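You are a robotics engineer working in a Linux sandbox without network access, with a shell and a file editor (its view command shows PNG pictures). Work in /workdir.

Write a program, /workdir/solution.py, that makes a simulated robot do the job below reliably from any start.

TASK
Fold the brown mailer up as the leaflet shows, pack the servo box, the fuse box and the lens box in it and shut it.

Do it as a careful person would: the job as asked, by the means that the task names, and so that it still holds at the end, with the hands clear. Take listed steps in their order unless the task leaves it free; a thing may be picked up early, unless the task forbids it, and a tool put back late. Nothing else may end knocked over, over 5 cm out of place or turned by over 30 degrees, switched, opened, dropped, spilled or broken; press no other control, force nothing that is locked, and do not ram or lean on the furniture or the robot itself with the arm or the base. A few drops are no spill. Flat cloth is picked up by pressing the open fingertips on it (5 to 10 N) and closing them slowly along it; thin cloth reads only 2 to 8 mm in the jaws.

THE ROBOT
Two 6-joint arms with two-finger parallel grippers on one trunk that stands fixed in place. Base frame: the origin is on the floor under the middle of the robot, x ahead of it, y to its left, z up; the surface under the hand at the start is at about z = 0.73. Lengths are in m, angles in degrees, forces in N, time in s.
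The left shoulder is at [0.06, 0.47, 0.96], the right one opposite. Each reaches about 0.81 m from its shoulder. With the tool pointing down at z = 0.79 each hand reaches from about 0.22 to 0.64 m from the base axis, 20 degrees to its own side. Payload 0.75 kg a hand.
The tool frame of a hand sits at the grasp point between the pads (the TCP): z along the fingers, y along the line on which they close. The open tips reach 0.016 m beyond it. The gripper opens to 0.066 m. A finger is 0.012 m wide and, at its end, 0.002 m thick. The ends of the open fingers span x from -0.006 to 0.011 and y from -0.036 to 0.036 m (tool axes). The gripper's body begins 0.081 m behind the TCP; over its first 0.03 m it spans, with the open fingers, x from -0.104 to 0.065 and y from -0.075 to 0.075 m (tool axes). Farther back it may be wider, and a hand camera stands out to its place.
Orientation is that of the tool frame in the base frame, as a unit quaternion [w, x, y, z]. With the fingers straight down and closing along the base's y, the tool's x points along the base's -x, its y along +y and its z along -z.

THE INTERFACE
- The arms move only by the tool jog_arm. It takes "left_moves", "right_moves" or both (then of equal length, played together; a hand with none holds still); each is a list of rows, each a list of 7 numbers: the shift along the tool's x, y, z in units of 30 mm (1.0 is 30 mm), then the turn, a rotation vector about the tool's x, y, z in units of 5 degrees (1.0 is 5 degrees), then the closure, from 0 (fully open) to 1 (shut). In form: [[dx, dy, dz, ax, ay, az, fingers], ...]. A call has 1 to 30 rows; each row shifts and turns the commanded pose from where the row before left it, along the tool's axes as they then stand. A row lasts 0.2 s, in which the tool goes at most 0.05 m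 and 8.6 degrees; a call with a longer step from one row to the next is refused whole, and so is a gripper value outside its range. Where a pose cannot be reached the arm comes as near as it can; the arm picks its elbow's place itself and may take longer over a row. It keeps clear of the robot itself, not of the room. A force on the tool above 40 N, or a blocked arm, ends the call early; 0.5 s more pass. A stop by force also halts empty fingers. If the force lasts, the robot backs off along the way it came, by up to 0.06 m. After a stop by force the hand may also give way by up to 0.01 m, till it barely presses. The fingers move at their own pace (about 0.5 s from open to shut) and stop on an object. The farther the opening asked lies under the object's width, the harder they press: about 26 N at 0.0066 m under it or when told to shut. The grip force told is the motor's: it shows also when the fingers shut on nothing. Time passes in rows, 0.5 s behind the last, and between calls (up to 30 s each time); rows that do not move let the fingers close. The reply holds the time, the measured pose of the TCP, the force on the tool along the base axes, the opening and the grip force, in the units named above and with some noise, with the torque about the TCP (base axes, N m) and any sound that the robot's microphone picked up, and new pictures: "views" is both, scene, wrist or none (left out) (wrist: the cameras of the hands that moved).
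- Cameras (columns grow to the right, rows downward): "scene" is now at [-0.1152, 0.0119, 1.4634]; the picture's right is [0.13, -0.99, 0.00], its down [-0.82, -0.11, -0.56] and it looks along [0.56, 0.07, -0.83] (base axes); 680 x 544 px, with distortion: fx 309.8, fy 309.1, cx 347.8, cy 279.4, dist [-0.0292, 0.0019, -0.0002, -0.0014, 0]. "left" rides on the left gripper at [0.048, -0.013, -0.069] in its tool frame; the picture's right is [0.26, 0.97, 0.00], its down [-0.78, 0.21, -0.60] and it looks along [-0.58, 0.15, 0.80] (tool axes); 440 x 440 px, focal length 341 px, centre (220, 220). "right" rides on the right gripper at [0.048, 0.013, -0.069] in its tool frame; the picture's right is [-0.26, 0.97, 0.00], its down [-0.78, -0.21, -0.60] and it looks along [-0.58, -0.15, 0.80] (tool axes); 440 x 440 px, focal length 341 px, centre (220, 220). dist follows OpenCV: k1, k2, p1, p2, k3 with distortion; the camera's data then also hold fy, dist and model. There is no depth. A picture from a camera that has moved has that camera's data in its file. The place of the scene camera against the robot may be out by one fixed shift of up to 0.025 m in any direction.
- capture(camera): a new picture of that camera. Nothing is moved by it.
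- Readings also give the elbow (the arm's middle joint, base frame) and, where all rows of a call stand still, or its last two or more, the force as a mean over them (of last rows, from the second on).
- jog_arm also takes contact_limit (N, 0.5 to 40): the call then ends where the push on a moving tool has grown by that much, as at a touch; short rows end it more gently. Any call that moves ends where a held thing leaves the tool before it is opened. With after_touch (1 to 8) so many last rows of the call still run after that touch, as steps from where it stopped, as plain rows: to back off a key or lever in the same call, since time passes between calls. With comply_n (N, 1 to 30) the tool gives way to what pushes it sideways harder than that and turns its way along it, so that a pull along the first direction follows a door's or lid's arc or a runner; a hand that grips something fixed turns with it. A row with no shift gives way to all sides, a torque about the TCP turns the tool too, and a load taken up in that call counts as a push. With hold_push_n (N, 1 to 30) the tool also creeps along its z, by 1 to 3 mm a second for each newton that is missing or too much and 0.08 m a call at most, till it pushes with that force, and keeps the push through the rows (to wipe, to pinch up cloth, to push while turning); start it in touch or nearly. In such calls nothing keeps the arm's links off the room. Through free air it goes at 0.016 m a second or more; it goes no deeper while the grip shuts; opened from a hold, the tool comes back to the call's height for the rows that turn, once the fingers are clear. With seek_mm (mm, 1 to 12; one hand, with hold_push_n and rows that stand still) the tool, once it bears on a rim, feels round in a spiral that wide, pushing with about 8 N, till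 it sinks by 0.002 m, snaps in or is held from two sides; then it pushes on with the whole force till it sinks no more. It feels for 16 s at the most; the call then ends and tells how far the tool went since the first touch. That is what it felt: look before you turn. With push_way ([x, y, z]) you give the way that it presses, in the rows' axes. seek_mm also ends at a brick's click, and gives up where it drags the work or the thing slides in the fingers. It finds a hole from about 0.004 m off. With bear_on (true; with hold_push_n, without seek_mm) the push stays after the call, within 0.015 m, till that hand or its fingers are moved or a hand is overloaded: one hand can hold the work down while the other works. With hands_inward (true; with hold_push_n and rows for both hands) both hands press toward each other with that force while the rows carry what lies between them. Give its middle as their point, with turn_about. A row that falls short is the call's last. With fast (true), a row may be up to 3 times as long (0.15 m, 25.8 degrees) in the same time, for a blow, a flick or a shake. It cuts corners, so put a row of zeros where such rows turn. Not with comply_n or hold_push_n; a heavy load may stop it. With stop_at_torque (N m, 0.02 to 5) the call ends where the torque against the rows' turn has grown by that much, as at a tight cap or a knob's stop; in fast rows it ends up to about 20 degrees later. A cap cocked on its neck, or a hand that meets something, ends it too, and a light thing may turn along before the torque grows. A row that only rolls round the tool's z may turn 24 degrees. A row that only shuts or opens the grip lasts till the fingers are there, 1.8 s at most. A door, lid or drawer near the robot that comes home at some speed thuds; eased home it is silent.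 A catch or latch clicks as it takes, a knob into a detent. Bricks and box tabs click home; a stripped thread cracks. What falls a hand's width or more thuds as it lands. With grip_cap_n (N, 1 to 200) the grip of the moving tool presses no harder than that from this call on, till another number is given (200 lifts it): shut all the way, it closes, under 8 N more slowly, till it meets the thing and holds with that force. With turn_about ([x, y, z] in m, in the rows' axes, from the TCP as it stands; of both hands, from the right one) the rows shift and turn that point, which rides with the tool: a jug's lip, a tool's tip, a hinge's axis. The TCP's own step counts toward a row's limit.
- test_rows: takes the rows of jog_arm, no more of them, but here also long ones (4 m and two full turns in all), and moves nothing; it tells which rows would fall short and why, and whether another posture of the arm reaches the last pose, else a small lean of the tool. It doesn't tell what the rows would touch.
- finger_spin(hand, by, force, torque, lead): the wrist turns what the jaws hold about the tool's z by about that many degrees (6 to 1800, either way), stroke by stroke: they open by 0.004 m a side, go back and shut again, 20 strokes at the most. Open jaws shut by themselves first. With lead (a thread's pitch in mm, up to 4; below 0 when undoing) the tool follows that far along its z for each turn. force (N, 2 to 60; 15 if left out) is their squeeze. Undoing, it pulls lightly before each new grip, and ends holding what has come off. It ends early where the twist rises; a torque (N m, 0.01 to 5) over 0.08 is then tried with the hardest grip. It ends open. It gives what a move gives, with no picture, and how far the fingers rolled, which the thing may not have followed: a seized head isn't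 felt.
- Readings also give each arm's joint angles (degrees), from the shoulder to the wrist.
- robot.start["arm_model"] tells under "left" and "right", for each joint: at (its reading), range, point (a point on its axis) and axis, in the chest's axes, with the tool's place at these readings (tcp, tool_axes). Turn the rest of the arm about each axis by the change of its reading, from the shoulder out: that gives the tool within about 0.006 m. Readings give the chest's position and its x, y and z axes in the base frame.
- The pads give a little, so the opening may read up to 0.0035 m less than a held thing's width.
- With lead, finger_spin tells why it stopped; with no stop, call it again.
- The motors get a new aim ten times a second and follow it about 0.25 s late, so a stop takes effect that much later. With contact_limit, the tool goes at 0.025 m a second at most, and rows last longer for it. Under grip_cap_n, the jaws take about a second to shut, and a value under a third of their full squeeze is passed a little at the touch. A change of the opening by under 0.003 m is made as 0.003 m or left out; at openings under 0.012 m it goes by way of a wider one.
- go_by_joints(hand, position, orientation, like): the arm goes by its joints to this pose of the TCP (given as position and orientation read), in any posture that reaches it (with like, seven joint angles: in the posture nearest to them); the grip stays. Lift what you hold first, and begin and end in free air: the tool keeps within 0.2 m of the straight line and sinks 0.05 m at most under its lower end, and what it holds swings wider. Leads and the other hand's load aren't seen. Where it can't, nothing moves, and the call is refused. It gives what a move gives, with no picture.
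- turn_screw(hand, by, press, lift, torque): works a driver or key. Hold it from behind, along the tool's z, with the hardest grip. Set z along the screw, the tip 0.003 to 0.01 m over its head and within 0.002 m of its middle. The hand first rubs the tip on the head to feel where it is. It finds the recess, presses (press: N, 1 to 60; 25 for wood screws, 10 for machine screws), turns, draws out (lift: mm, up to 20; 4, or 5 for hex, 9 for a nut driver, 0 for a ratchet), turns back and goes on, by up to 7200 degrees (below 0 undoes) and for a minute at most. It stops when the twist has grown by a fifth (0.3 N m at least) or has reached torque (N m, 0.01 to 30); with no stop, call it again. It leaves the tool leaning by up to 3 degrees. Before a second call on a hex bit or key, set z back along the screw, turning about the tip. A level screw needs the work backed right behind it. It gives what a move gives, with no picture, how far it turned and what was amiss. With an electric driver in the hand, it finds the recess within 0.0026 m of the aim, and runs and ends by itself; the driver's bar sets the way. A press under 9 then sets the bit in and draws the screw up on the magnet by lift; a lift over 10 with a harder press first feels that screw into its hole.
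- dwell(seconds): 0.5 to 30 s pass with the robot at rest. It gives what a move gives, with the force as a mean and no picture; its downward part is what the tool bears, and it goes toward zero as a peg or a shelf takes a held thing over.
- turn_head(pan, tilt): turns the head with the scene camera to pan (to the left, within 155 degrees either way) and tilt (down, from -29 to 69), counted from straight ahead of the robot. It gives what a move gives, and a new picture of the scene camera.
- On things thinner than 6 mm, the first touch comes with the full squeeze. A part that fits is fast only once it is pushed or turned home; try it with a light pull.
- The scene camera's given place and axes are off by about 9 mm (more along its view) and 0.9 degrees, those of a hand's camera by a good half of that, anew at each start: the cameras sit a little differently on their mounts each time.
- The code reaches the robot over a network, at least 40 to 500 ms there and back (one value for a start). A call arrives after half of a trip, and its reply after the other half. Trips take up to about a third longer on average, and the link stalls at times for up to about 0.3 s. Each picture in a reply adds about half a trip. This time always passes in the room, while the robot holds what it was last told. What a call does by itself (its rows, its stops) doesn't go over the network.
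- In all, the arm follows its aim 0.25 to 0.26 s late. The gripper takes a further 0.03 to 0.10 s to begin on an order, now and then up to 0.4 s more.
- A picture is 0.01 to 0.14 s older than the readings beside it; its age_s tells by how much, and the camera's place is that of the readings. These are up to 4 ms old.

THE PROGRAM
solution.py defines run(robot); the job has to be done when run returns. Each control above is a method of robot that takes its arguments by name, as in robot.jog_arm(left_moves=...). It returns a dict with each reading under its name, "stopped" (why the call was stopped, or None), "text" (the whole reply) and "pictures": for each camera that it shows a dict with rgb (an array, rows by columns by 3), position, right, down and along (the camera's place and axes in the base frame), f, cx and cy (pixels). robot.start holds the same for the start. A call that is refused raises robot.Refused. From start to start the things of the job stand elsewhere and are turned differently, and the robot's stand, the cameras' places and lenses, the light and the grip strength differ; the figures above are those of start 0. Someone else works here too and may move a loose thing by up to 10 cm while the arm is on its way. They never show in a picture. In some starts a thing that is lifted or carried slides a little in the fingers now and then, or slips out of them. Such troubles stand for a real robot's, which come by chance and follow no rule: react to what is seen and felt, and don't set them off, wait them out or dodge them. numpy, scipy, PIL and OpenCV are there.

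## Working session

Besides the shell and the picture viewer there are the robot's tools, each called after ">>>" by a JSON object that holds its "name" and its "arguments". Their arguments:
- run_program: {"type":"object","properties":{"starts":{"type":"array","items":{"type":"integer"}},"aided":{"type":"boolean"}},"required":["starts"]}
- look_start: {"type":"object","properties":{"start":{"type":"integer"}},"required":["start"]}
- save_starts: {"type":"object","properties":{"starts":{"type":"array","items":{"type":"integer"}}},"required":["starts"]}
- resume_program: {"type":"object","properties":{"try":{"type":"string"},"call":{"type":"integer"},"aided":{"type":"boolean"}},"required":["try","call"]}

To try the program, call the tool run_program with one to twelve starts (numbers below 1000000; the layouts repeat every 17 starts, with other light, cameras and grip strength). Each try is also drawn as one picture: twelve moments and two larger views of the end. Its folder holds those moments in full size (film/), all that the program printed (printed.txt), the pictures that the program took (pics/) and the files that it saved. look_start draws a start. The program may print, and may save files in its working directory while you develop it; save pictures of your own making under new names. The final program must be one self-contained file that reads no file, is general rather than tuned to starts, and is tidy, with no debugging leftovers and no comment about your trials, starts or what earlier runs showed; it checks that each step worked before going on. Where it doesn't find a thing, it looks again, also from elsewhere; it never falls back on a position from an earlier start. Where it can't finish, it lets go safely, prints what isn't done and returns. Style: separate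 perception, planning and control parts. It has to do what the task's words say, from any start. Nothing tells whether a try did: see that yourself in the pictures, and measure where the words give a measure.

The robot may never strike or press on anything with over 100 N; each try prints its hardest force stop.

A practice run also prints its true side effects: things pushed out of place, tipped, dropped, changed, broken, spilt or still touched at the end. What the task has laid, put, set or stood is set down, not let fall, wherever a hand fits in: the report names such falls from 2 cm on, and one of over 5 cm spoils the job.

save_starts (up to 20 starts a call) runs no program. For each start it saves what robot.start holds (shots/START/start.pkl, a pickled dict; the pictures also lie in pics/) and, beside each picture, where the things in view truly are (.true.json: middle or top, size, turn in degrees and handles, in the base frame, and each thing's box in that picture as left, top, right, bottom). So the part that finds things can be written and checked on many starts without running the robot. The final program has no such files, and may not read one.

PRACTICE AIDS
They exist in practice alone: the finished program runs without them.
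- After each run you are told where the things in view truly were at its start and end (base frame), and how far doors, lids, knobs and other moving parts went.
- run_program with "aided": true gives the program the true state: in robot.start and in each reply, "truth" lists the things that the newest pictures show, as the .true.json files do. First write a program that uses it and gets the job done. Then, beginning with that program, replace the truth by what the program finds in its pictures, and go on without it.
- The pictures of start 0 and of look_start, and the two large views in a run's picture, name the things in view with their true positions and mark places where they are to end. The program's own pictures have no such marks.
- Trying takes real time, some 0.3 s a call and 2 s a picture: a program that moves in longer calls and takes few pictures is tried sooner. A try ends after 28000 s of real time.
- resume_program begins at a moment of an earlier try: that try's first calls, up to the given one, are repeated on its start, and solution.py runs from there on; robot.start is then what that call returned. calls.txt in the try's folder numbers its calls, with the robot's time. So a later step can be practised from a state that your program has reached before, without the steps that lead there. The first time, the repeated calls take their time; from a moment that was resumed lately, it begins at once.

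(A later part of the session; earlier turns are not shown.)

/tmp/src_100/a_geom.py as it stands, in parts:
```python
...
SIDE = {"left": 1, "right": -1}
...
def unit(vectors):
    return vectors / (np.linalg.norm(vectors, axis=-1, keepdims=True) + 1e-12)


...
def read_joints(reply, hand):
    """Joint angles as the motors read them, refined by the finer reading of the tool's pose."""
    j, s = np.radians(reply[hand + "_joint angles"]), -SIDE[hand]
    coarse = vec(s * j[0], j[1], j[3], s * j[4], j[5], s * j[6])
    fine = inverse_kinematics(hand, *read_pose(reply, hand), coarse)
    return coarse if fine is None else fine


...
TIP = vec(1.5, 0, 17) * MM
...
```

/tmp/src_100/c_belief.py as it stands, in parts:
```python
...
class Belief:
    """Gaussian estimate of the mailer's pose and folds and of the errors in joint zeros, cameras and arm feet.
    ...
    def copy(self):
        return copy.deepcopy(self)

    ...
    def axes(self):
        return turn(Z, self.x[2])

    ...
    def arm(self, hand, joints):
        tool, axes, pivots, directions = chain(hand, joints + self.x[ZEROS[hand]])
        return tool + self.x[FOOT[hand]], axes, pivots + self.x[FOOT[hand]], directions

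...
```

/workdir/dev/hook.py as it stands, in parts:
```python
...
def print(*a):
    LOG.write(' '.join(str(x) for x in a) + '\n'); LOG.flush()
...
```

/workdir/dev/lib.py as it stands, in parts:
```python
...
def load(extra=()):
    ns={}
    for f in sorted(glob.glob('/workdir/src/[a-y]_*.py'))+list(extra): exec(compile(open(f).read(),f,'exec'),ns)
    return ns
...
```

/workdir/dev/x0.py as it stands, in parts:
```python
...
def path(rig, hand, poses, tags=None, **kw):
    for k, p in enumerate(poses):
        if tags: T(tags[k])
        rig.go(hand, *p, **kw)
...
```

```bash
cd /workdir; cat > /tmp/nipd.py <<'X'
import sys; sys.path.insert(0,'/workdir/dev')
from lib import *
def show(run,which=0,step='raise_front'):
    L=pickle.load(open(f'/workdir/runs/{run}/log.pkl','rb')); T=open(f'/workdir/runs/{run}/log.txt').read().split('\n')
    on=False; starts=[]
    for l in T:
        if 'STEP' in l: on='raise the front' in l
        if on and re.match(r'#\d+ lift/nip/land',l): starts.append(int(l.split()[0][1:]))
    n0=starts[which]; print(run,n0)
    for e in L:
        if n0-1<=e['n']<=n0+5 and e['arms']:
            h=list(e['arms'])[0]; b=Belief(); b.x=e['x'].copy(); r=e['reply']; p,a=b.arm(h,read_joints(r,h))[:2]; w=r[h+'_gripper_width']
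            tips=[(p+a@(TIP+Y*f*w/2)-b.origin)@b.axes*1000 for f in (SIDE[h],-SIDE[h])]
            A=b.axes.T@a; d=unit(tips[1]-tips[0])
            print(e['n'],'inner',tips[0].round(1),'outer',tips[1].round(1),f"roll {np.degrees(np.arcsin(d[2])):.1f} yaw {np.degrees(np.arctan2(d[1],-d[0])):.1f} tilt {np.degrees(np.arcsin(A[1,2])):.1f} w {w*1000:.1f}",np.round(r[h+'_contact_force']),np.round(r[h+'_wrist_torque'],2))
for a in sys.argv[1:]:
    r,*k=a.split(':'); show(r,int(k[0]) if k else 0)
X
python3 /tmp/nipd.py 100_start29 100_start29:1 092_start12 100_start30 100_start32 100_start32:1 | cut -c1-170
```

```text
100_start29 301
300 inner [-56.4  33.6  13.4] outer [-122.4   33.     9.1] roll -3.7 yaw -0.5 tilt 11.8 w 66.1 [-3. -7.  3.] [-0.11 -0.01  0.08]
301 inner [-52.4  34.9   5.4] outer [-118.4   34.8    1.2] roll -3.6 yaw -0.1 tilt 12.1 w 66.1 [-3. -6.  3.] [-0.1   0.05 -0.04]
302 inner [-53.4  32.5   2.2] outer [-119.    33.5   -1. ] roll -2.8 yaw 0.9 tilt 11.8 w 65.7 [1. 2. 8.] [ 0.14  0.09 -0.02]
303 inner [-53.3  31.3   1.7] outer [-118.6   33.    -1.1] roll -2.5 yaw 1.5 tilt 11.7 w 65.4 [ 4.  7. 16.] [ 0.32 -0.15  0.11]
304 inner [-56.7  27.3   1.6] outer [-116.3   28.3   -1.3] roll -2.7 yaw 0.9 tilt 11.1 w 59.7 [ 6. 10.  8.] [ 0.06 -0.18 -0.01]
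305 inner [-61.5  25.8   1.8] outer [-115.1   26.4    0. ] roll -1.9 yaw 0.7 tilt 10.7 w 53.6 [-2. -1. 12.] [-0.05 -0.49 -0.17]
306 inner [-62.5  26.7   3.2] outer [-83.1  27.   13.9] roll 27.6 yaw 1.0 tilt 11.0 w 23.2 [ 2.  2. 14.] [-0.1  -0.01  0.02]
100_start29 315
314 inner [-55.   32.6  12.6] outer [-120.6   32.6    8.5] roll -3.6 yaw 0.0 tilt 12.0 w 65.7 [-4. -6.  3.] [-0.08  0.02 -0.02]
315 inner [-53.7  36.    4.4] outer [-119.2   35.7    0.3] roll -3.7 yaw -0.3 tilt 12.1 w 65.7 [-3. -6.  3.] [-0.07 -0.01 -0.07]
316 inner [-54.6  33.9   2.4] outer [-119.9   34.8   -1. ] roll -3.0 yaw 0.8 tilt 11.8 w 65.4 [2. 3. 7.] [ 0.11  0.   -0.02]
317 inner [-54.6  32.5   1.8] outer [-119.9   34.5   -1.2] roll -2.6 yaw 1.8 tilt 11.7 w 65.4 [ 7. 10. 15.] [-0.01  0.02 -0.06]
318 inner [-58.4  28.2   2.2] outer [-118.    28.7   -0.5] roll -2.6 yaw 0.5 tilt 11.1 w 59.7 [ 6. 10.  8.] [-0.03 -0.25  0.16]
319 inner [-65.2  26.2   1.7] outer [-114.5   26.7    0.2] roll -1.7 yaw 0.7 tilt 10.5 w 49.4 [-1.  0. 11.] [ 0.01 -0.44 -0.19]
320 inner [-66.3  27.4   3.2] outer [-79.4  27.6  10.1] roll 27.7 yaw 1.0 tilt 11.3 w 14.8 [-0. -0. 13.] [-0.1  -0.06  0.04]
092_start12 316
315 inner [-54.8  36.6  13.8] outer [-120.7   36.4    9.6] roll -3.7 yaw -0.1 tilt 11.9 w 66.1 [-4. -7.  3.] [-0.1   0.04 -0.02]
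316 inner [-53.   34.6   4.7] outer [-119.    34.4    0.3] roll -3.8 yaw -0.1 tilt 12.0 w 66.1 [0. 1. 2.] [-0.11  0.03  0.  ]
317 inner [-54.3  31.2   1.9] outer [-119.9   32.5   -1.3] roll -2.8 yaw 1.1 tilt 11.5 w 65.7 [2. 5. 7.] [ 0.11  0.21 -0.03]
318 inner [-54.8  29.4   1.5] outer [-120.6   31.6   -1.3] roll -2.5 yaw 1.8 tilt 11.3 w 65.9 [ 3.  5. 15.] [ 0.24 -0.1   0.01]
319 inner [-56.   28.7   0.9] outer [-115.9   29.9   -1.6] roll -2.4 yaw 1.2 tilt 10.6 w 59.9 [-2. -2. 18.] [ 0.07 -0.54 -0.14]
320 inner [-56.4  28.8   0.8] outer [-114.9   29.7   -1.3] roll -2.1 yaw 0.9 tilt 10.6 w 58.5 [-0. -2. 19.] [-0.01 -0.7  -0.2 ]
321 inner [-56.9  30.8   1.7] outer [-107.7   30.8   28.4] roll 27.7 yaw -0.1 tilt 10.4 w 57.4 [-6. -8. 22.] [-0.06 -0.71 -0.05]
100_start30 281
280 inner [-55.1  35.2  12.4] outer [-121.    35.     8.4] roll -3.5 yaw -0.1 tilt 12.0 w 66.0 [-3. -7.  2.] [-0.1  -0.03  0.04]
281 inner [-52.6  35.8   4.5] outer [-118.5   35.8    0.4] roll -3.6 yaw 0.0 tilt 12.1 w 66.0 [-5. -9.  4.] [-0.13  0.08  0.01]
282 inner [-52.9  34.3   3.5] outer [-118.3   36.     0.2] roll -2.9 yaw 1.5 tilt 11.8 w 65.5 [-2. -1. 10.] [0.09 0.12 0.02]
283 inner [-53.2  33.3   2.7] outer [-118.3   35.9    0.1] roll -2.3 yaw 2.2 tilt 11.8 w 65.3 [ 3.  8. 17.] [ 0.21  0.1  -0.04]
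284 inner [-55.4  31.5   2.2] outer [-115.6   32.7   -0.1] roll -2.3 yaw 1.1 tilt 11.0 w 60.3 [-2. -3. 19.] [ 0.03 -0.09  0.1 ]
285 inner [-55.6  31.5   2.1] outer [-115.3   32.6    0.1] roll -1.9 yaw 1.1 tilt 11.2 w 59.8 [-2. -2. 20.] [-0.11 -0.73 -0.14]
286 inner [-57.1  31.3   2.6] outer [-107.5   31.6   29.2] roll 27.8 yaw 0.3 tilt 10.6 w 57.0 [-6. -8. 21.] [-0.16 -0.61  0.06]
100_start32 272
271 inner [-55.4 -32.9  12.2] outer [-121.3  -32.8    8.4] roll -3.3 yaw 0.1 tilt -12.1 w 66.0 [-3.  7.  4.] [0.09 0.04 0.04]
272 inner [-52.4 -38.1   5.2] outer [-118.3  -37.9    1.1] roll -3.5 yaw 0.1 tilt -12.3 w 66.0 [-5.  7.  3.] [ 0.08 -0.03 -0.09]
273 inner [-52.4 -36.    3.8] outer [-118.   -37.4    0.4] roll -3.0 yaw -1.3 tilt -12.2 w 65.7 [ 1. -3.  8.] [-0.14  0.09  0.  ]
274 inner [-52.5 -34.7   3.2] outer [-117.8  -37.1    0.3] roll -2.5 yaw -2.1 tilt -12.1 w 65.4 [  5. -11.  14.] [-0.11  0.02  0.02]
275 inner [-56.9 -31.5   3.2] outer [-116.3  -32.5    0.5] roll -2.5 yaw -1.0 tilt -11.7 w 59.4 [  4. -12.   8.] [ 0.01 -0.08 -0.04]
276 inner [-61.1 -30.1   2.9] outer [-115.5  -30.8    1. ] roll -1.9 yaw -0.7 tilt -11.2 w 54.4 [-2.  0. 11.] [-0.09 -0.55 -0.07]
277 inner [-61.4 -29.1   3.2] outer [-87.1 -29.5  16.7] roll 27.8 yaw -0.8 tilt -11.3 w 29.0 [-1.  1. 15.] [ 0.1  -0.14 -0.08]
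100_start32 286
285 inner [-56.4 -36.3  12.5] outer [-122.3  -36.1    8.4] roll -3.5 yaw 0.2 tilt -12.3 w 66.0 [-4.  8.  3.] [ 0.11  0.   -0.05]
286 inner [-50.4 -34.2   5.3] outer [-116.3  -34.3    1.4] roll -3.4 yaw -0.1 tilt -12.2 w 66.0 [-5.  7.  3.] [0.08 0.01 0.03]
287 inner [-50.4 -32.7   4.1] outer [-116.   -34.     0.7] roll -3.0 yaw -1.1 tilt -12.0 w 65.7 [ 3. -6.  7.] [-0.02  0.09 -0.02]
288 inner [-50.7 -31.3   3.3] outer [-116.   -33.8    0.5] roll -2.5 yaw -2.2 tilt -12.1 w 65.4 [ 4. -8. 16.] [-0.12  0.02 -0.01]
289 inner [-54.5 -30.5   2.7] outer [-115.6  -31.6    0.2] roll -2.4 yaw -1.1 tilt -11.2 w 61.1 [-1.  3. 19.] [-0.03 -0.32 -0.14]
290 inner [-54.4 -30.5   2.7] outer [-115.5  -31.6    0.2] roll -2.4 yaw -1.1 tilt -11.2 w 61.1 [-2.  2. 19.] [ 0.  -0.6  0.1]
291 inner [-57.9 -30.2   2.7] outer [-107.8  -30.2   29.1] roll 27.8 yaw -0.1 tilt -10.7 w 56.5 [-6.  8. 22.] [ 0.2  -0.7  -0.08]
```

```bash
cd /workdir; awk '/STEP raise the front/{f=1} f' runs/100_start27/log.txt | grep -v "travel\|near" | sed -n '/f=5[0-9]/,$p' | cut -c1-175 | head -70
```

```text
#315 lift/nip r:-77,33,22 e-1,-1,-4 F-8,-8,23 w56.5/12 | M385,-32,1 f=50 b=76 li=14
#316 lift/nip r:-83,33,14 e-3,-2,-1 F5,7,4 w55.4/6 | M385,-32,1 f=29 b=76 li=14
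#317 lift/nip r:-87,36,29 e-1,1,1 F4,6,-4 w65.6/0 | M385,-32,1 f=21 b=76 li=14
#320 LOOK lift/nip/measure right 2.8s dP-3.0,-4.8,-0.3 
== 320 t=646 fold the front part M385,-32,1 f=21 b=76 li=14
#323 LOOK lift/nip/approach right 1.1s dP-3.1,-4.5,-0.4 
#324 lift/nip/approach r:-87,35,13 e-1,-0,1 F-3,-4,3 w65.6/0 | M385,-32,1 f=21 b=76 li=14
#325 lift/nip/land r:-86,36,5 e-1,0,2 F-5,-5,5 w65.6/0 | M385,-32,1 f=21 b=76 li=14
#326 lift/nip/press r:-86,36,4 e-1,0,1 F-0,0,10 w65.1/0 | M385,-32,1 f=21 b=76 li=14
#327 lift/nip/press r:-87,35,4 e-1,-0,0 F2,5,16 w65.3/0 | M385,-32,1 f=21 b=76 li=14
#328 lift/nip r:-85,34,4 e-2,-1,0 F-2,-0,18 w59.6/2 | M385,-32,1 f=21 b=76 li=14
#329 lift/nip r:-80,33,4 e3,-2,0 F1,0,18 w47.5/7 | M385,-32,1 f=33 b=76 li=14
#330 lift/nip r:-64,32,13 e7,-2,-9 F1,2,14 w26.0/2 | M385,-32,1 f=99 b=76 li=14
#331 lift/nip r:-87,35,30 e-1,-0,1 F5,6,-4 w66.0/0 | M385,-32,1 f=49 b=76 li=14
#335 LOOK lift/nip/measure right 5.8s dP-2.3,-5.1,-0.4 missed ['rw']
== 335 t=675 fold the front part M385,-32,1 f=49 b=76 li=15
#339 LOOK curl/curl_front/approach right 1.7s dP-3.0,-4.9,-0.4 
#340 curl/curl_front/approach r:-66,36,10 e-1,1,3 F-3,-5,3 w66.0/0 | M386,-32,1 f=49 b=76 li=15
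#341 curl/curl_front r:-49,33,11 e10,-2,4 F-6,-6,4 w66.0/0 | M386,-32,1 f=62 b=76 li=15
#342 curl/curl_front r:-39,31,23 e14,-4,0 F-2,-1,-5 w50.8/1 | M386,-31,1,t1 f=77 b=76 lt=2 li=15
#343 curl/curl_front r:-42,36,42 e0,1,-3 F-4,1,-7 w34.1/3 | M387,-29,1,t10 f=82 b=76 lt=8 li=15
#344 curl/curl_front r:-30,32,37 e-2,-3,-6 F-13,-10,1 w34.3/4 | M398,-29,4,t8 f=89 b=76 lo=2 lt=6 li=15
#345 curl/curl_front r:-18,29,22 e-5,-6,-11 F-13,-11,3 w34.1/4 | M411,-28,8 f=91 b=76 li=15
#346 curl/curl_front/wait | M413,-27,8 f=93 b=76 li=14
#347 curl/curl_front r:-53,35,32 e-0,0,-3 F3,5,-0 w37.4/0 | M412,-27,8 f=50 b=76 li=14
#348 curl/retire r:-59,15,111 e1,1,1 F4,8,-2 w37.4/0 | M412,-27,8 f=50 b=76 li=14
#351 LOOK curl/measure right 4.3s dP-4.9,-6.0,-0.3 t=2~3 ri=21~5(18)! 
#355 LOOK curl/measure right 8.6s dP-3.1,-6.2,-0.4 t=2~3 rw=1~5 ri=17~4 missed ['rw']
== 355 t=734 fold the front part M411,-27,7 f=50 b=76 li=14
== 355 t=734 tow the mailer M411,-27,7 f=50 b=76 li=14
#361 LOOK tow/bear_on/approach left 1.4s dP-4.1,-4.5,0.0 
#362 tow/bear_on/approach l:-2,136,16 e-2,1,3 F-5,4,4 w4.4/0 | M411,-28,7 f=50 b=76 li=14
#363 tow/bear_on/land l:-1,135,7 e-2,1,2 F-5,3,4 w4.4/0 | M411,-28,7 f=50 b=76 li=14
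#364 tow/bear_on/press l:-1,137,4 e-3,2,-1 F2,-2,6 w4.4/0 | M411,-28,7 f=50 b=76 li=14
#365 tow/bear_on/press l:-1,137,4 e-3,2,-1 F0,-1,12 w4.4/0 | M411,-28,7 f=50 b=76 li=14
#368 LOOK tow/bear_on/approach right 1.0s dP-4.8,-5.2,-0.4 
#369 tow/bear_on/approach r:-1,-133,14 e-1,2,1 F-4,-3,3 w3.7/0 | M411,-28,7 f=50 b=76 li=14 ri=18
#370 tow/bear_on/land r:1,-136,6 e0,1,1 F-5,-2,4 w3.7/0 | M411,-28,7 f=50 b=76 li=14 ri=18
#371 tow/bear_on/press r:1,-137,3 e0,0,-2 F1,3,7 w3.7/0 | M411,-28,7 f=50 b=76 li=14 ri=18
#372 tow/bear_on/press r:1,-137,3 e0,0,-2 F-0,3,11 w3.7/0 | M411,-28,7 f=50 b=76 li=14 ri=18
#373 keep_in_place/put_in_place/tow l:-4,139,4 e-9,0,0 F8,-2,4 w4.4/1 r:26,-135,3 e-1,-0,1 F9,2,4 w3.5/0 | M398,-29,6 f=50 b=75 li=14 ri=18
#374 keep_in_place/put_in_place/tow l:7,139,4 e-2,1,0 F-6,0,10 w4.4/0 r:14,-136,3 e-0,-0,1 F8,2,4 w3.5/0 | M398,-30,3 f=49 b=76 li=14 ri=18
#375 keep_in_place/put_in_place/tow l:-1,139,4 e-4,2,0 F8,-1,4 w4.4/0 r:5,-137,4 e-0,0,1 F8,1,4 w3.7/0 | M390,-30,2 f=49 b=76 li=14 ri=18
#376 keep_in_place/put_in_place/tow l:-1,138,4 e-4,3,0 F-3,5,3 w4.4/0 r:1,-138,4 e0,0,1 F8,2,5 w3.7/0 | M388,-31,1 f=49 b=76 li=14 ri=18
#377 keep_in_place/put_in_place/tow l:-1,140,4 e-1,2,0 F5,-5,2 w4.2/0 r:1,-138,4 e-0,-0,0 F-6,-2,7 w3.7/0 | M388,-31,1 f=50 b=76 li=14 ri=18
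#378 put_in_place/tow/retire l:0,170,76 e1,1,2 F6,-4,-3 w4.4/0 | M388,-31,1 f=49 b=76 li=14 ri=18
#379 put_in_place/tow/retire r:3,-169,75 e1,0,1 F6,3,-4 w3.7/0 | M388,-31,1 f=49 b=76 li=14 ri=18
#382 LOOK keep_in_place/put_in_place/tow left,right 1.5s dP-5.7,-4.8,-0.5 ri=21~2(18)! 
#385 LOOK anchor/bear_on/approach left 1.1s dP-5.6,-4.4,-0.4 ri=21~1(18)! 
#386 anchor/bear_on/approach l:-2,152,15 e-2,1,2 F-5,4,4 w65.8/0 | M388,-31,1 f=49 b=76 li=14 ri=18
#387 anchor/bear_on/land l:1,150,7 e-1,0,2 F-4,4,4 w65.8/0 | M388,-31,1 f=49 b=76 li=14 ri=18
#388 anchor/bear_on/press l:0,152,4 e-1,2,-1 F1,-1,8 w65.8/0 | M388,-31,1 f=49 b=76 li=14 ri=18
#389 anchor/bear_on/press l:0,152,3 e-1,2,-1 F1,-2,19 w65.8/0 | M388,-31,1 f=49 b=76 li=14 ri=18
#390 curl/keep_in_place/anchor l:0,152,3 e-1,2,-2 F-5,2,20 w65.8/0 | M388,-31,1 f=49 b=76 li=14 ri=18
#394 LOOK curl/curl_front/approach right 1.7s dP-4.5,-4.4,-0.4 
#395 curl/curl_front/approach r:-66,37,6 e-1,2,-1 F-4,-6,3 w66.0/0 | M388,-31,1 f=50 b=75 li=14
#396 curl/curl_front r:-48,36,9 e11,1,1 F-6,-5,3 w66.0/0 | M388,-31,1 f=61 b=75 li=14
#397 curl/curl_front r:-37,33,23 e15,-2,1 F0,2,-6 w50.2/1 | M388,-31,1,t2 f=77 b=75 lt=3 li=14
#398 curl/curl_front r:-40,36,42 e1,1,-2 F-4,2,-6 w33.4/3 | M390,-29,2,t10 f=81 b=75 lt=8 li=14
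#399 curl/curl_front r:-27,31,36 e1,-4,-6 F-13,-9,1 w33.7/3 | M404,-29,6,t8 f=87 b=75 lo=2 lt=5 li=14
#400 curl/curl_front r:-16,29,23 e-3,-5,-10 F-11,-9,3 w33.7/3 | M416,-26,9,t1 f=89 b=75 li=12
#401 curl/curl_front/wait | M418,-25,10,t1 f=90 b=75 li=10
#402 curl/curl_front r:-51,37,35 e2,2,0 F0,2,2 w37.6/0 | M418,-25,9 f=50 b=75 li=10
#403 curl/retire r:-57,15,111 e3,2,1 F4,8,-2 w37.6/0 | M418,-25,9 f=50 b=75 li=10
#406 LOOK curl/measure right 3.8s dP-4.9,-7.1,-0.2 lw=5~2(1)! ri=22~5(18)! 
#410 LOOK curl/measure right 9.0s dP-3.1,-5.5,-0.5 t=1~3 rw=1~9 ri=18~4 missed ['rw']
== 410 t=851 fold the front part M418,-25,9 f=50 b=75 li=10
== 410 t=851 tow the mailer M418,-25,9 f=50 b=75 li=10
#416 LOOK tow/bear_on/approach left 1.9s dP-3.1,-4.3,-0.3 li=10~1(14)! 
#417 tow/bear_on/approach l:-2,137,16 e-2,2,3 F-4,4,4 w4.8/0 | M416,-25,9 f=50 b=75 li=14
```

```bash
cd /workdir; ls src dev; wc -l src/*.py; cat src/n_job.py
```

```text
dev:
E
L
S
T
base.py
bays.pkl
cal0.py
cal1.py
cal2.py
cal3.py
dry.py
e1.py
e2.py
ed.py
f1.py
ff.py
fitlib.py
heard.py
hook.py
hook_old.py
kin.py
kin0.py
last.sh
leftmost.py
lg.py
lib.py
lib0.py
lib1.py
lifts.py
locks.py
maps.py
mk.py
mk.sh
mont.py
moved.py
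o_ear.py
opt.py
plot.py
reach.py
reach2.py
recal.py
relook.py
s0.py
series.py
sights.py
stiff.py
walls.py
x0.py
x1.py
x2.py
x3.py
x4.py
x5.py
x6.py
x7.py
x8.py
x9.py
xa.py
xb.py
xc.py
xd.py

src:
a_geom.py
b_model.py
c_belief.py
d_table.py
f_plan.py
g_poses.py
h_layout.py
k_control.py
m_skills.py
n_job.py
   171 src/a_geom.py
   119 src/b_model.py
   490 src/c_belief.py
    86 src/d_table.py
   236 src/f_plan.py
   267 src/g_poses.py
   192 src/h_layout.py
   207 src/k_control.py
   387 src/m_skills.py
   569 src/n_job.py
  2724 total


# ----------------------------------------------------------------------------
# The job, step by step
# ----------------------------------------------------------------------------

class Job(Boxes):

    @property
    def lead(self):
        return lead_hand(self.bay)

    @property
    def helper(self):
        return OTHER[self.lead]

    def steps(self):
        return [("find the mailer and calibrate the arms", self.get_bearings),
                ("lay the blank out within reach", self.lay_out),
                ("lift the edges of the side walls", self.lift_side_edges),
                ("raise the back wall", self.raise_back),
                ("raise the front wall", self.raise_front),
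                ("turn the ears in", self.turn_ears),
                ("fold and lock one side wall", self.fold_first_side),
                ("fold and lock the other side wall", self.fold_second_side),
                ("pack the boxes", self.pack_boxes),
                ("bend the tuck and the wings", self.bend_flaps),
                ("shut the lid", self.shut_lid)]

    def reach_fold(self, hinge, least, act, tries=3):
        self.ensure(f"fold the {hinge} part", lambda: self.belief.knows(hinge) and self.belief.fold(hinge) >= least, act, tries)

    def get_bearings(self):
        for hand in SIDE:
            self.rig.jump(hand, home(hand))
        for head in (None, (0, 56), (12, 62), (-12, 50)):
            if head:
                self.rig.call("turn_head", pan=head[0], tilt=head[1])
            view = self.view("scene")
            fit = search_mailer(self.belief, view)
            self.bay = survey_bay(fit.belief, view) if trusted(fit) and fit.score > 40 else None
            if self.bay:
                break
        else:
            raise Failure("the mailer and its bay are not to be seen")
        self.belief.adopt(fit.belief)
        self.ensure("calibrate the arms", lambda: all(self.belief.spread(ZEROS[hand])[3:].max() < 0.012 for hand in SIDE),
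                    lambda: self.calibrate(CALIBRATION_VIEWS))
        self.bay = survey_bay(self.belief, self.view("scene")) or self.bay

    def calibrate(self, views):
        """Learns the arms' and cameras' errors by looking at the flat blank in many attitudes."""
        for hand in SIDE:
            for *angles, (u, v), distance in views:
                pose = vantage_near(self.obstacles(hand), self.belief.point(u, SIDE[hand] * v, 0), distance, *angles)
                if pose is not None:
                    with contextlib.suppress(NoWay):
                        self.travel(hand, pose, hold=2)
                        self.look(hand, slip=0)
                        self.belief.adopt(fit_fingers(self.belief, self.last_views[hand]))
            self.go_home(hand)

    def lay_out(self):
        flat, upright = work_places(self.bay)

        def make_room():
            self.make_room(swept_room(self.belief, flat) + work_room(self.bay, flat, FLAT_WORK_ROOM),
                           work_room(self.bay, upright, UPRIGHT_WORK_ROOM))

        def tow():
            make_room()
            self.tow(flat)

        self.ensure("tow the blank", lambda: lies_at(self.belief, flat, 8 * MM, 3), tow, tries=5)
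        self.calibrate(WORKING_VIEWS)
        self.belief.end_calibration()
        make_room()

    def nip(self, hand, nip):
        """Spans a low panel with the jaws and rolls the hand over the inner finger, which creases the panel up."""
        rig = self.rig

        def pose(roll, opening=FULL_OPENING):
            return nip_pose(self.belief, nip, roll, opening)

        def pinching(rolls):
            return [pose(roll, rig.opening(hand))._replace(grip=1.0) for roll in rolls]

        self.approach(hand, lambda: shifted(pose(NIP_LEVEL), 8 * MM * Z), back=0.04)
        with self.folding({nip.panel: (self.belief.fold(nip.panel) + 13, 9)}):
            rig.land(hand, pose(NIP_LEVEL))
            rig.press(hand, nip.push, nip.finger)
            level = np.degrees(np.arcsin(unit(rig.tip(hand, -nip.finger) - rig.tip(hand, nip.finger))[2])) - 0.7
            rig.go(hand, pose(NIP_LEVEL, FULL_OPENING - (nip.gap + 3) * MM), hold=1)
            rig.go(hand, *pinching([level]), hold=5, grip_cap_n=nip.squeeze)
            span = rig.opening(hand)
            rig.go(hand, *pinching(np.linspace(level, nip.roll, 7)[1:]), step_angle=8.3, hold=2, grip_cap_n=nip.squeeze)
            if rig.opening(hand) > 0.85 * span:
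                rig.exert(hand, -Z * nip.push * 0.7, nip.finger)
                rig.go(hand, *pinching(nip.roll - vec(7, 15, 22)), grip_cap_n=6)
                off = shifted(pose(nip.roll - 22), 3 * MM * Z)
            else:
                off = shifted(rig.goal(hand), 8 * MM * Z)._replace(grip=grip_for(rig.opening(hand) / MM + 10))
            rig.exert(hand, 0)
            rig.go(hand, off, shifted(pose(8), 0.018 * Z), step_angle=5, **FREE_GRIP)
        self.measure(hand, [nip.panel], least=1)

    def lift_edge(self, hand, part, least):
        def act():
            self.go_home(OTHER[hand])
            self.nip(hand, nip_for(hand, part))

        self.reach_fold(nip_for(hand, part).panel, least, act, tries=5)

    def lift_side_edges(self):
        for hand in (self.helper, self.lead):
            self.lift_edge(hand, "inner", 17)

    def raise_back(self):
        hand, wing = self.lead, self.lead + " wing"

        def by_the_wing():
            self.lift_edge(hand, "wing", 13)
            self.anchor(self.helper)
            with self.folding({"back": (48, 15), "lid": (1, 3), "tuck": (0, 2), wing: (15, 8)}):
                self.swing_back_up(hand)
            self.measure(hand, ["back", "lid", wing])

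        def by_the_tuck():
            self.anchor(self.helper)
            with self.folding({"back": (80, 6), "lid": (1, 3), "tuck": (0, 3)}):
                self.bend(hand, "back", 146, lambda angle: back_push_pose(self.belief, hand, angle), "tuck", 1.25, 20)
            self.measure(hand, ["back", "lid", "tuck"])

        self.reach_fold("back", 30, by_the_wing)
        self.reach_fold("back", 76, by_the_tuck)

    def swing_back_up(self, hand):
        """Slides a finger under a wing, grips it, and swings the lid and the back wall up by it."""
        rig = self.rig

        def hold(back, grip=1.0):
            return wing_hold_pose(self.belief, hand, back, grip)

        self.approach(hand, lambda: scoop_pose(self.belief, hand, 145))
        rig.go(hand, scoop_pose(self.belief, hand, 112), hold(0, 0.0), step=0.006)
        rig.go(hand, *(hold(0, grip) for grip in np.linspace(0.1, 0.9, 9)))
        rig.go(hand, hold(0), hold=3, grip_cap_n=14)
        for angles in (np.linspace(8, 102, 12), np.linspace(92, 60, 4)):
            rig.go(hand, *map(hold, angles), step=0.012)
        rig.grip(hand, 0.6, **FREE_GRIP)
        rig.back_out(hand, 0.05)

    def put_in_place(self):
        """Brings the mailer to the place where its walls are folded, or at least near it."""
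        place = work_places(self.bay)[1]
        move = self.drag if self.lead + " outer" in self.belief.settled else self.tow
        try:
            self.ensure("tow the mailer", lambda: lies_at(self.belief, place, 12 * MM, 4), lambda: move(place))
        except Failure:
            if not lies_at(self.belief, place, 30 * MM, 10):
                raise

    def keep_in_place(self, hand):
        self.put_in_place()
        self.anchor(hand)

    def raise_front(self):
        hand, nip = self.lead, nip_for(self.lead, "front")

        def lift():
            self.keep_in_place(self.helper)
            self.nip(hand, nip_for(hand, "flat front") if self.belief.fold("front") < 7 else nip)

        def curl():
            self.keep_in_place(self.helper)
            with self.folding({"front": (80, 8)}):
                self.curl_front(hand, nip)
            self.retire(hand)
            self.measure(hand, ["front"])

        room = work_room(self.bay, work_places(self.bay)[1], UPRIGHT_WORK_ROOM)
        self.go_home(hand)
        self.make_room(room, room)
        self.reach_fold("front", 22, lift, tries=6)
        self.reach_fold("front", 62, curl)

    def curl_front(self, hand, nip):
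        """Turns the nipped front wall right over with the outer finger, so that it stays up."""
        rig, inward, finger = self.rig, self.belief.axes @ X, TIP - 0.02 * nip.finger * Y

        def pose(angle):
            return curl_pose(self.belief, nip, start, angle)

        start = self.belief.fold("front")
        self.approach(hand, lambda: shifted(pose(start), -6 * MM * inward))
        rig.exert(hand, 3 * inward, at=finger)
        rig.go(hand, pose(start), hold=1)
        angles = [start] + [angle for angle in (43, 64, 90, 111, 139) if angle > start + 4]
        for first, last in zip(angles, angles[1:]):
            force = 4 * inward if last <= 90 else 5 * inner_normal(self.belief, "front", {"front": last})
            rig.exert(hand, force, at=finger)
            rig.go(hand, *map(pose, np.linspace(first, last, 4)[1:]), step=0.005)
        rig.wait(10)
        rig.exert(hand, 0)
        rig.go(hand, *map(pose, (125, 110, 95, 80)), shifted(pose(76), -6 * MM * inward), step=0.008)

    def turn_ear(self, hand, wall, least=80):
        ear = f"{hand} {wall} ear"

        def act():
            if not self.rig.pressing(OTHER[hand]):
                self.go_home(hand)
                self.keep_in_place(OTHER[hand])
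            with self.folding({ear: (88, 8), wall: (66, 5)}):
                self.bend(hand, ear, 150 if wall == "front" else 157, lambda angle: ear_push_pose(self.belief, hand, wall, angle), ear, 2.0, 10)
            self.measure(hand, [ear, wall])

        self.reach_fold(ear, least, act)

    def turn_ears(self):
        for hand, wall in itertools.product((self.lead, self.helper), ("back", "front")):
            self.turn_ear(hand, wall)

    def lies_low(self, hand):
        return self.belief.fold(hand + " outer") < 28

    def fold_first_side(self):
        def lift():
            for hand, wall in itertools.product((self.lead, self.helper), ("back", "front")):
                self.turn_ear(hand, wall, 70)
            self.put_in_place()
            self.bear_on(self.helper, lambda: floor_hold_pose(self.belief, self.helper), 14)
            self.lift_wall(self.lead)

        self.lock_side(self.lead, lift, self.stand_walls)

    def fold_second_side(self):
        def lift():
            self.clamp(self.lead)
            for wall in ("back", "front"):
                self.turn_ear(self.helper, wall, 82)
            self.put_in_place()
            self.clamp(self.lead)
            self.lift_wall(self.helper)

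        self.lock_side(self.helper, lift, self.clamp)

    def lock_side(self, hand, lift, steady):
        """Folds a side wall, while the other hand steadies the mailer, till both its tabs are heard to click home."""
        clicks = self.rig.clicks

        def locked():
            return self.rig.clicks >= clicks + 2

        def act():
            if self.lies_low(hand):
                lift()
            with self.folding({"front": (UPRIGHT, 2), "back": (UPRIGHT, 2)}):
                steady(OTHER[hand])
                self.fold_wall(hand)
                if not locked():
                    raise Failure("the wall's tabs have not caught")

        self.ensure(f"lock the {hand} wall", locked, act, tries=5)
        self.belief.settle(locked_folds(hand))
        self.let_go()

    def stand_walls(self, hand):
        """Holds front and back wall upright, and the mailer down, by bearing on the two ears of a side."""
        rig, walls = self.rig, ("front", "back")
        ears = {ear: (self.belief.fold(ear) - 3, 4) for ear in side_ears(hand)}

        def standing():
            return vec(*map(self.belief.fold, walls))

        def pose(angles):
            return shifted(ear_span_pose(landed, hand, angles, start), offset)

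        self.approach(hand, lambda: shifted(ear_span_pose(self.belief, hand, standing(), standing()), 8 * MM * Z), back=0.01)
        landed, start, offset = self.belief.copy(), standing(), -rig.lag(hand) * (1, 1, 0)
        rig.go(hand, pose(start), step=0.004)
        rig.press(hand, 14)
        asked, change = start, UPRIGHT + vec(3, -1) - start
        for tolerance in (2.5, 2.5, 3, 4):
            with self.folding({**ears, "front": (UPRIGHT, 5), "back": (UPRIGHT, 5)}):
                rig.go(hand, *map(pose, np.linspace(asked, asked + change, 2 + int(np.abs(change).max() / 2))), hold=3)
            self.measure(OTHER[hand], walls, least=1)
            asked, change = asked + change, UPRIGHT - standing()
            if np.abs(change).max() < tolerance:
                return
            if np.abs(change).max() > 15:
                break
        raise Failure("the front and back walls do not stand upright")

    def fold_wall(self, hand):
        """Rolls a half-raised side wall over the ears and presses its tabs home; else it springs back."""
        def start():
            pose, normal = wall_pose(self.belief, hand, rolling_keys(self.belief, hand)[0])
            return shifted(pose, -8 * MM * normal)

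        self.approach(hand, start, back=0.04)
        sprung_back = dict(zip(wall_hinges(hand), ((48, 10), (35, 25), (35, 15))))
        with self.folding({**sprung_back, **{ear: (90, 4) for ear in side_ears(hand)}}):
            self.roll_wall(hand, rolling_keys(self.belief, hand))
            self.pinch_wall(hand)
            self.lock_wall(hand)

    def roll_wall(self, hand, keys):
        """Where the finger bears too near the hinge to fold the wall's top, it takes a new hold higher up."""
        rig, outward = self.rig, SIDE[hand] * self.belief.axes @ Y
        rise = -np.clip(0.7 * rig.lag(hand)[2], -2 * MM, 5 * MM)
        rig.land(hand, shifted(wall_pose(self.belief, hand, keys[0])[0], rise * Z))
        self.push_wall(hand, keys, 0, 3.5, rise, hold=1)
        for _ in range(2):
            if rig.lag(hand) @ outward > 6.5 * MM:
                self.push_wall(hand, keys, 3.5, 1, rise)
                rise += 3 * MM
                self.push_wall(hand, keys, 1, 3.5, rise, hold=1)
        self.push_wall(hand, keys, 3.5, len(keys) - 1, rise, hold=1)

    def push_wall(self, hand, keys, start, end, rise=0, hold=0):
        """Takes the finger that bears on a side wall between two rows of key values, in the first rows higher by `rise`."""
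        def pose(at):
            pose, normal = wall_pose(self.belief, hand, between_keys(keys, at))
            return shifted(pose, Z * np.interp(at, (3.5, 5), (rise, 0))), normal

        stages = np.linspace(start, end, 1 + int(2 * abs(end - start)))
        for first, last in zip(stages, stages[1:]):
            self.rig.exert(hand, between_keys(keys, last)[-1] * pose(last)[1], at=TIP + 0.018 * SIDE[hand] * Y)
            self.rig.go(hand, *(pose(at)[0] for at in np.linspace(first, last, 5)[1:]), step=0.008, hold=hold)
            if np.linalg.norm(self.rig.lag(hand)) > 14 * MM:
                raise Failure("the wall does not give way")

    def lift_wall(self, hand):
        def start():
            return wall_pose(self.belief, hand, lifting_keys(self.belief, hand)[0])[0]

        self.approach(hand, lambda: shifted(start(), 0.014 * SIDE[hand] * self.belief.axes @ Y), back=0)
        keys = lifting_keys(self.belief, hand)
        with self.folding(dict(zip(wall_hinges(hand), ((50, 8), (keys[0, 1] + 2, 4), (keys[0, 2] + 5, 6))))):
            self.rig.go(hand, start(), step=0.008)
            self.push_wall(hand, keys, 0, len(keys) - 1)
        self.retire(hand, 0.04)
        self.measure(hand, wall_hinges(hand), least=1)
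        if self.lies_low(hand):
            raise Failure("the wall has not come up")

    def pinch_wall(self, hand):
        """Pinches a rolled wall together, which brings its tabs over their slots."""
        def pinch(opening):
            return wall_pinch_pose(self.belief, hand, opening)

        self.rig.exert(hand, 2 * Z)
        self.rig.go(hand, *map(pinch, (28, 22)), step=0.003)
        self.rig.go(hand, pinch(18)._replace(grip=1.0), hold=1)
        self.rig.go(hand, pinch(9.4)._replace(grip=1.0), step=0.003, hold=3)
        for pull in (3, 6):
            if self.rig.opening(hand) > 10.5 * MM:
                self.rig.exert(hand, pull * (Z + SIDE[hand] * self.belief.axes @ Y))
                self.rig.go(hand, self.rig.goal(hand), hold=5)
        if not 5 * MM < self.rig.opening(hand) < 12 * MM:
            raise Failure("the wall has not rolled over")
        self.rig.press(hand, 10)

    def lock_wall(self, hand):
        """Presses a pinched wall down, first by letting the jaws slide along its faces and then from the top."""
        rig = self.rig
        for force, hold in ((18, 3), (28, 3), (34, 12), (8, 3)):
            rig.exert(hand, -force * Z)
            rig.go(hand, rig.goal(hand), hold=hold, grip_cap_n=17)
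        rig.exert(hand, 0)
        rig.grip(hand, grip_for(30), **FREE_GRIP)
        rig.back_out(hand, 0.07, step=0.015)
        rig.go(hand, over_wall_pose(self.belief, hand, 0, 87.5, 76, 2.5), hold=2)
        rig.land(hand, over_wall_pose(self.belief, hand, 0, 87.5, 64, 2.5))
        rig.press(hand, 22)
        rig.wait(1)
        rig.press(hand, 0)
        rig.shift(hand, 0.015 * Z)

    def clamp(self, hand):
        """Holds the mailer by a locked side wall."""
        if not self.rig.grips(hand):
            self.approach(hand, lambda: over_wall_pose(self.belief, hand, 10, 89.7, 75, 26), back=0.01)
            self.rig.land(hand, over_wall_pose(self.belief, hand, 10, 89.7, 35, 26), step=0.015)
            self.rig.grip(hand, 1.0, hold=4)
            self.rig.press(hand, 8)

    def drag(self, place):
        """Slides the mailer to a place by the side wall that was locked first."""
        rig, hand = self.rig, self.lead
        self.go_home(self.helper)
        self.clamp(hand)
        rig.press(hand, 0)
        end = carried(rig.goal(hand), self.belief.x[POSE], place)
        self.belief.reset(POSE, place, (6 * MM, 6 * MM, 0.05))
        rig.go(hand, end, step=0.008, step_angle=2, hold=2)
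        rig.press(hand, 8)
        self.look(hand)

    def pack(self, name):
        def act():
            plan = best_transfer(self.grasps(name), slot(self.belief, name), self.both_obstacles(without=name), True)
            if plan:
                self.transfer(name, *plan, inside=True)
            else:
                self.park([name], Zones(swept_room(self.belief, self.belief.x[POSE])))

        self.ensure(f"pack the {name} box", lambda: is_packed(self.belief, self.box(name)), act, tries=6)

    def pack_boxes(self):
        self.look(slip=2 * MM)
        self.put_in_place()
        for name in SLOTS:
            self.pack(name)

    def hold_inside(self, hand):
        """Holds the mailer down by the packed box on the hand's side."""
        def pose():
            return inside_hold_pose(self.belief, hand, self.boxes["fuse" if hand == "left" else "servo"])

        if not self.rig.pressing(hand):
            self.go_home(OTHER[hand])
            self.travel(hand, shifted(pose(), 8 * MM * Z - 0.085 * pose().axes[:, 2]))
            self.rig.go(hand, shifted(pose(), 8 * MM * Z))
            self.rig.land(hand, pose())
            self.rig.press(hand, 15)

    def leave_inside(self, hand):
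        if self.rig.pressing(hand):
            self.rig.exert(hand, 0)
            self.rig.shift(hand, 5 * MM * Z)
            self.rig.back_out(hand, 0.085)

    def bend_flaps(self):
        def bend(hand, hinge, rest, move):
            def act():
                self.leave_inside(hand)
                self.hold_inside(OTHER[hand])
                with self.folding({hinge: (rest, 15), "lid": (self.belief.fold("lid"), 3)}):
                    move(hand)
                self.measure(hand, [hinge, "lid"])

            self.reach_fold(hinge, 0.82 * rest, act)

        bend(self.helper, "tuck", 60, self.bend_tuck)
        for hand in (self.helper, self.lead):
            bend(hand, hand + " wing", 103, self.bend_wing)
        self.go_home(self.lead)
        self.leave_inside(self.helper)

    def bend_tuck(self, hand):
        rig = self.rig

        def pose(angle, grip=1.0):
            return tuck_hold_pose(self.belief, hand, angle, grip)

        self.approach(hand, lambda: pose(self.belief.fold("tuck"), 0.6))
        rig.grip(hand, 1.0, hold=4, grip_cap_n=14)
        rig.go(hand, *map(pose, np.linspace(self.belief.fold("tuck"), 105, 13)), step_angle=5)
        rig.wait(6)
        rig.go(hand, *map(pose, np.linspace(105, 68, 5)), step_angle=5)
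        rig.grip(hand, 0.7, **FREE_GRIP)
        rig.back_out(hand, 0.07)

    def bend_wing(self, hand):
        """Folds a wing right over and pinches it to the lid, so that it springs back no farther than square."""
        rig, wing = self.rig, hand + " wing"

        def pose(angle):
            return wing_pose(self.belief, hand, angle)

        def normal(angle):
            return inner_normal(self.belief, wing, {wing: angle})

        self.approach(hand, lambda: shifted(pose(self.belief.fold(wing)), -0.01 * normal(self.belief.fold(wing))), 0.04)
        angles = [self.belief.fold(wing)] + [a for a in (30, 60, 90, 115, 140) if a > self.belief.fold(wing) + 5]
        for first, last in zip(angles, angles[1:]):
            force = 3 * normal(last - 10) * ((0.3, 1, 0) if last > 120 else 1)
            rig.exert(hand, force, at=TIP + 0.025 * SIDE[hand] * Y)
            rig.go(hand, *map(pose, np.linspace(first, last, 5)[1:]), step=0.006)
        rig.exert(hand, 0)
        rig.go(hand, pose(160), pose(175)._replace(grip=1.0), hold=4, grip_cap_n=9)
        rig.wait(10)
        rig.go(hand, *map(pose, (160, 140, 120, 100, 80)), step=0.008, **FREE_GRIP)
        rig.back_out(hand, 0.04)

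    def hold_wall(self, hand):
        self.bear_on(hand, lambda: wall_hold_pose(self.belief, hand), 18, -SIDE[hand])

    def shut_lid(self):
        hand = self.nearest_hand()

        def crease():
            self.hold_wall(OTHER[hand])
            with self.folding({"lid": (49, 10), "tuck": (60, 8)}):
                self.crease_lid(hand)
            self.measure(hand, ["lid", "tuck"])

        def shut():
            self.reach_fold("lid", 35, crease)
            self.hold_wall(OTHER[hand])
            with self.folding({"lid": (88, 12), "tuck": (90, 4), "left wing": (103, 4), "right wing": (103, 4)}):
                self.tuck_in(hand)
            self.go_home(OTHER[hand])
            self.measure(hand, ["lid"])

        self.reach_fold("lid", 86, shut)

    def crease_lid(self, hand):
        """Draws the lid forward by the root of its tuck and holds it there till its crease has set."""
        rig = self.rig

        def pose(lid, tuck):
            return crease_pose(self.belief, hand, lid, tuck)

        def short_of_tuck():
            return shifted(pose(self.belief.fold("lid"), self.belief.fold("tuck")), -8 * MM * inner_normal(self.belief, "tuck", {}))

        self.approach(hand, short_of_tuck, back=0.02)
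        rig.go(hand, pose(self.belief.fold("lid"), self.belief.fold("tuck")), step=0.004)
        angles = [self.belief.fold("lid")] + [a for a in (12, 25, 40, 55, 68, 78) if a > self.belief.fold("lid") + 3]
        for first, last in zip(angles, angles[1:]):
            along, _, across = self.belief.frames({"lid": last})["lid"][0].T
            rig.exert(hand, 2.7 * across - 4 * along)
            rig.go(hand, pose((first + last) / 2, 72), pose(last, 72), step=0.008)
        rig.wait(10)
        rig.exert(hand, 0)
        rig.go(hand, pose(65, 65), pose(52, 60), pose(40, 55), step=0.008)
        self.retire(hand, 0.02)

    def tuck_in(self, hand):
        """Squeezes the tuck under the lid, steers it in behind the front wall, and presses the lid down."""
        rig, s = self.rig, SIDE[hand]

        def angles(at):
            keys = [(self.belief.fold("lid"), self.belief.fold("tuck")), (53, 78), (54, 96), (55, 113), (62, 114), (70, 107)]
            return between_keys(keys, at)

        def pose(at):
            return straddle_pose(self.belief, hand, *angles(at))

        self.approach(hand, lambda: shifted(pose(0), 8 * MM * Z), back=0.02)
        for at in np.arange(0.5, 5.1, 0.5):
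            folds = dict(zip(("lid", "tuck"), angles(at)))
            rig.exert(hand, min(3, 1 + at) * inner_normal(self.belief, "tuck", folds)
                      + np.interp(at, (0, 3, 5), (0, 1, 2.5)) * inner_normal(self.belief, "lid", folds))
            rig.go(hand, pose(at - 0.25), pose(at), step=0.005, step_angle=3)
        rig.exert(hand, -3 * Z, at=TIP + 0.025 * s * Y)
        rig.go(hand, lid_press_pose(self.belief, hand, 71, 46, -24), lid_press_pose(self.belief, hand, 72), step_angle=3)
        rig.go(hand, *(lid_press_pose(self.belief, hand, lid) for lid in (78, 84, 91)), step=0.005)
        rig.press(hand, 6, s)
        rig.wait(10)
        self.retire(hand)


def run(robot):
    job = Job(robot)
    steps = job.steps()
    try:
        while steps:
            steps[0][1]()
            steps.pop(0)
        print("The mailer is folded, packed and shut.")
    except Failure as failure:
        print(f"Stopped: {failure}. Not done: {'; '.join(name for name, _ in steps)}.")
    with contextlib.suppress(Failure):
        job.let_go()
```

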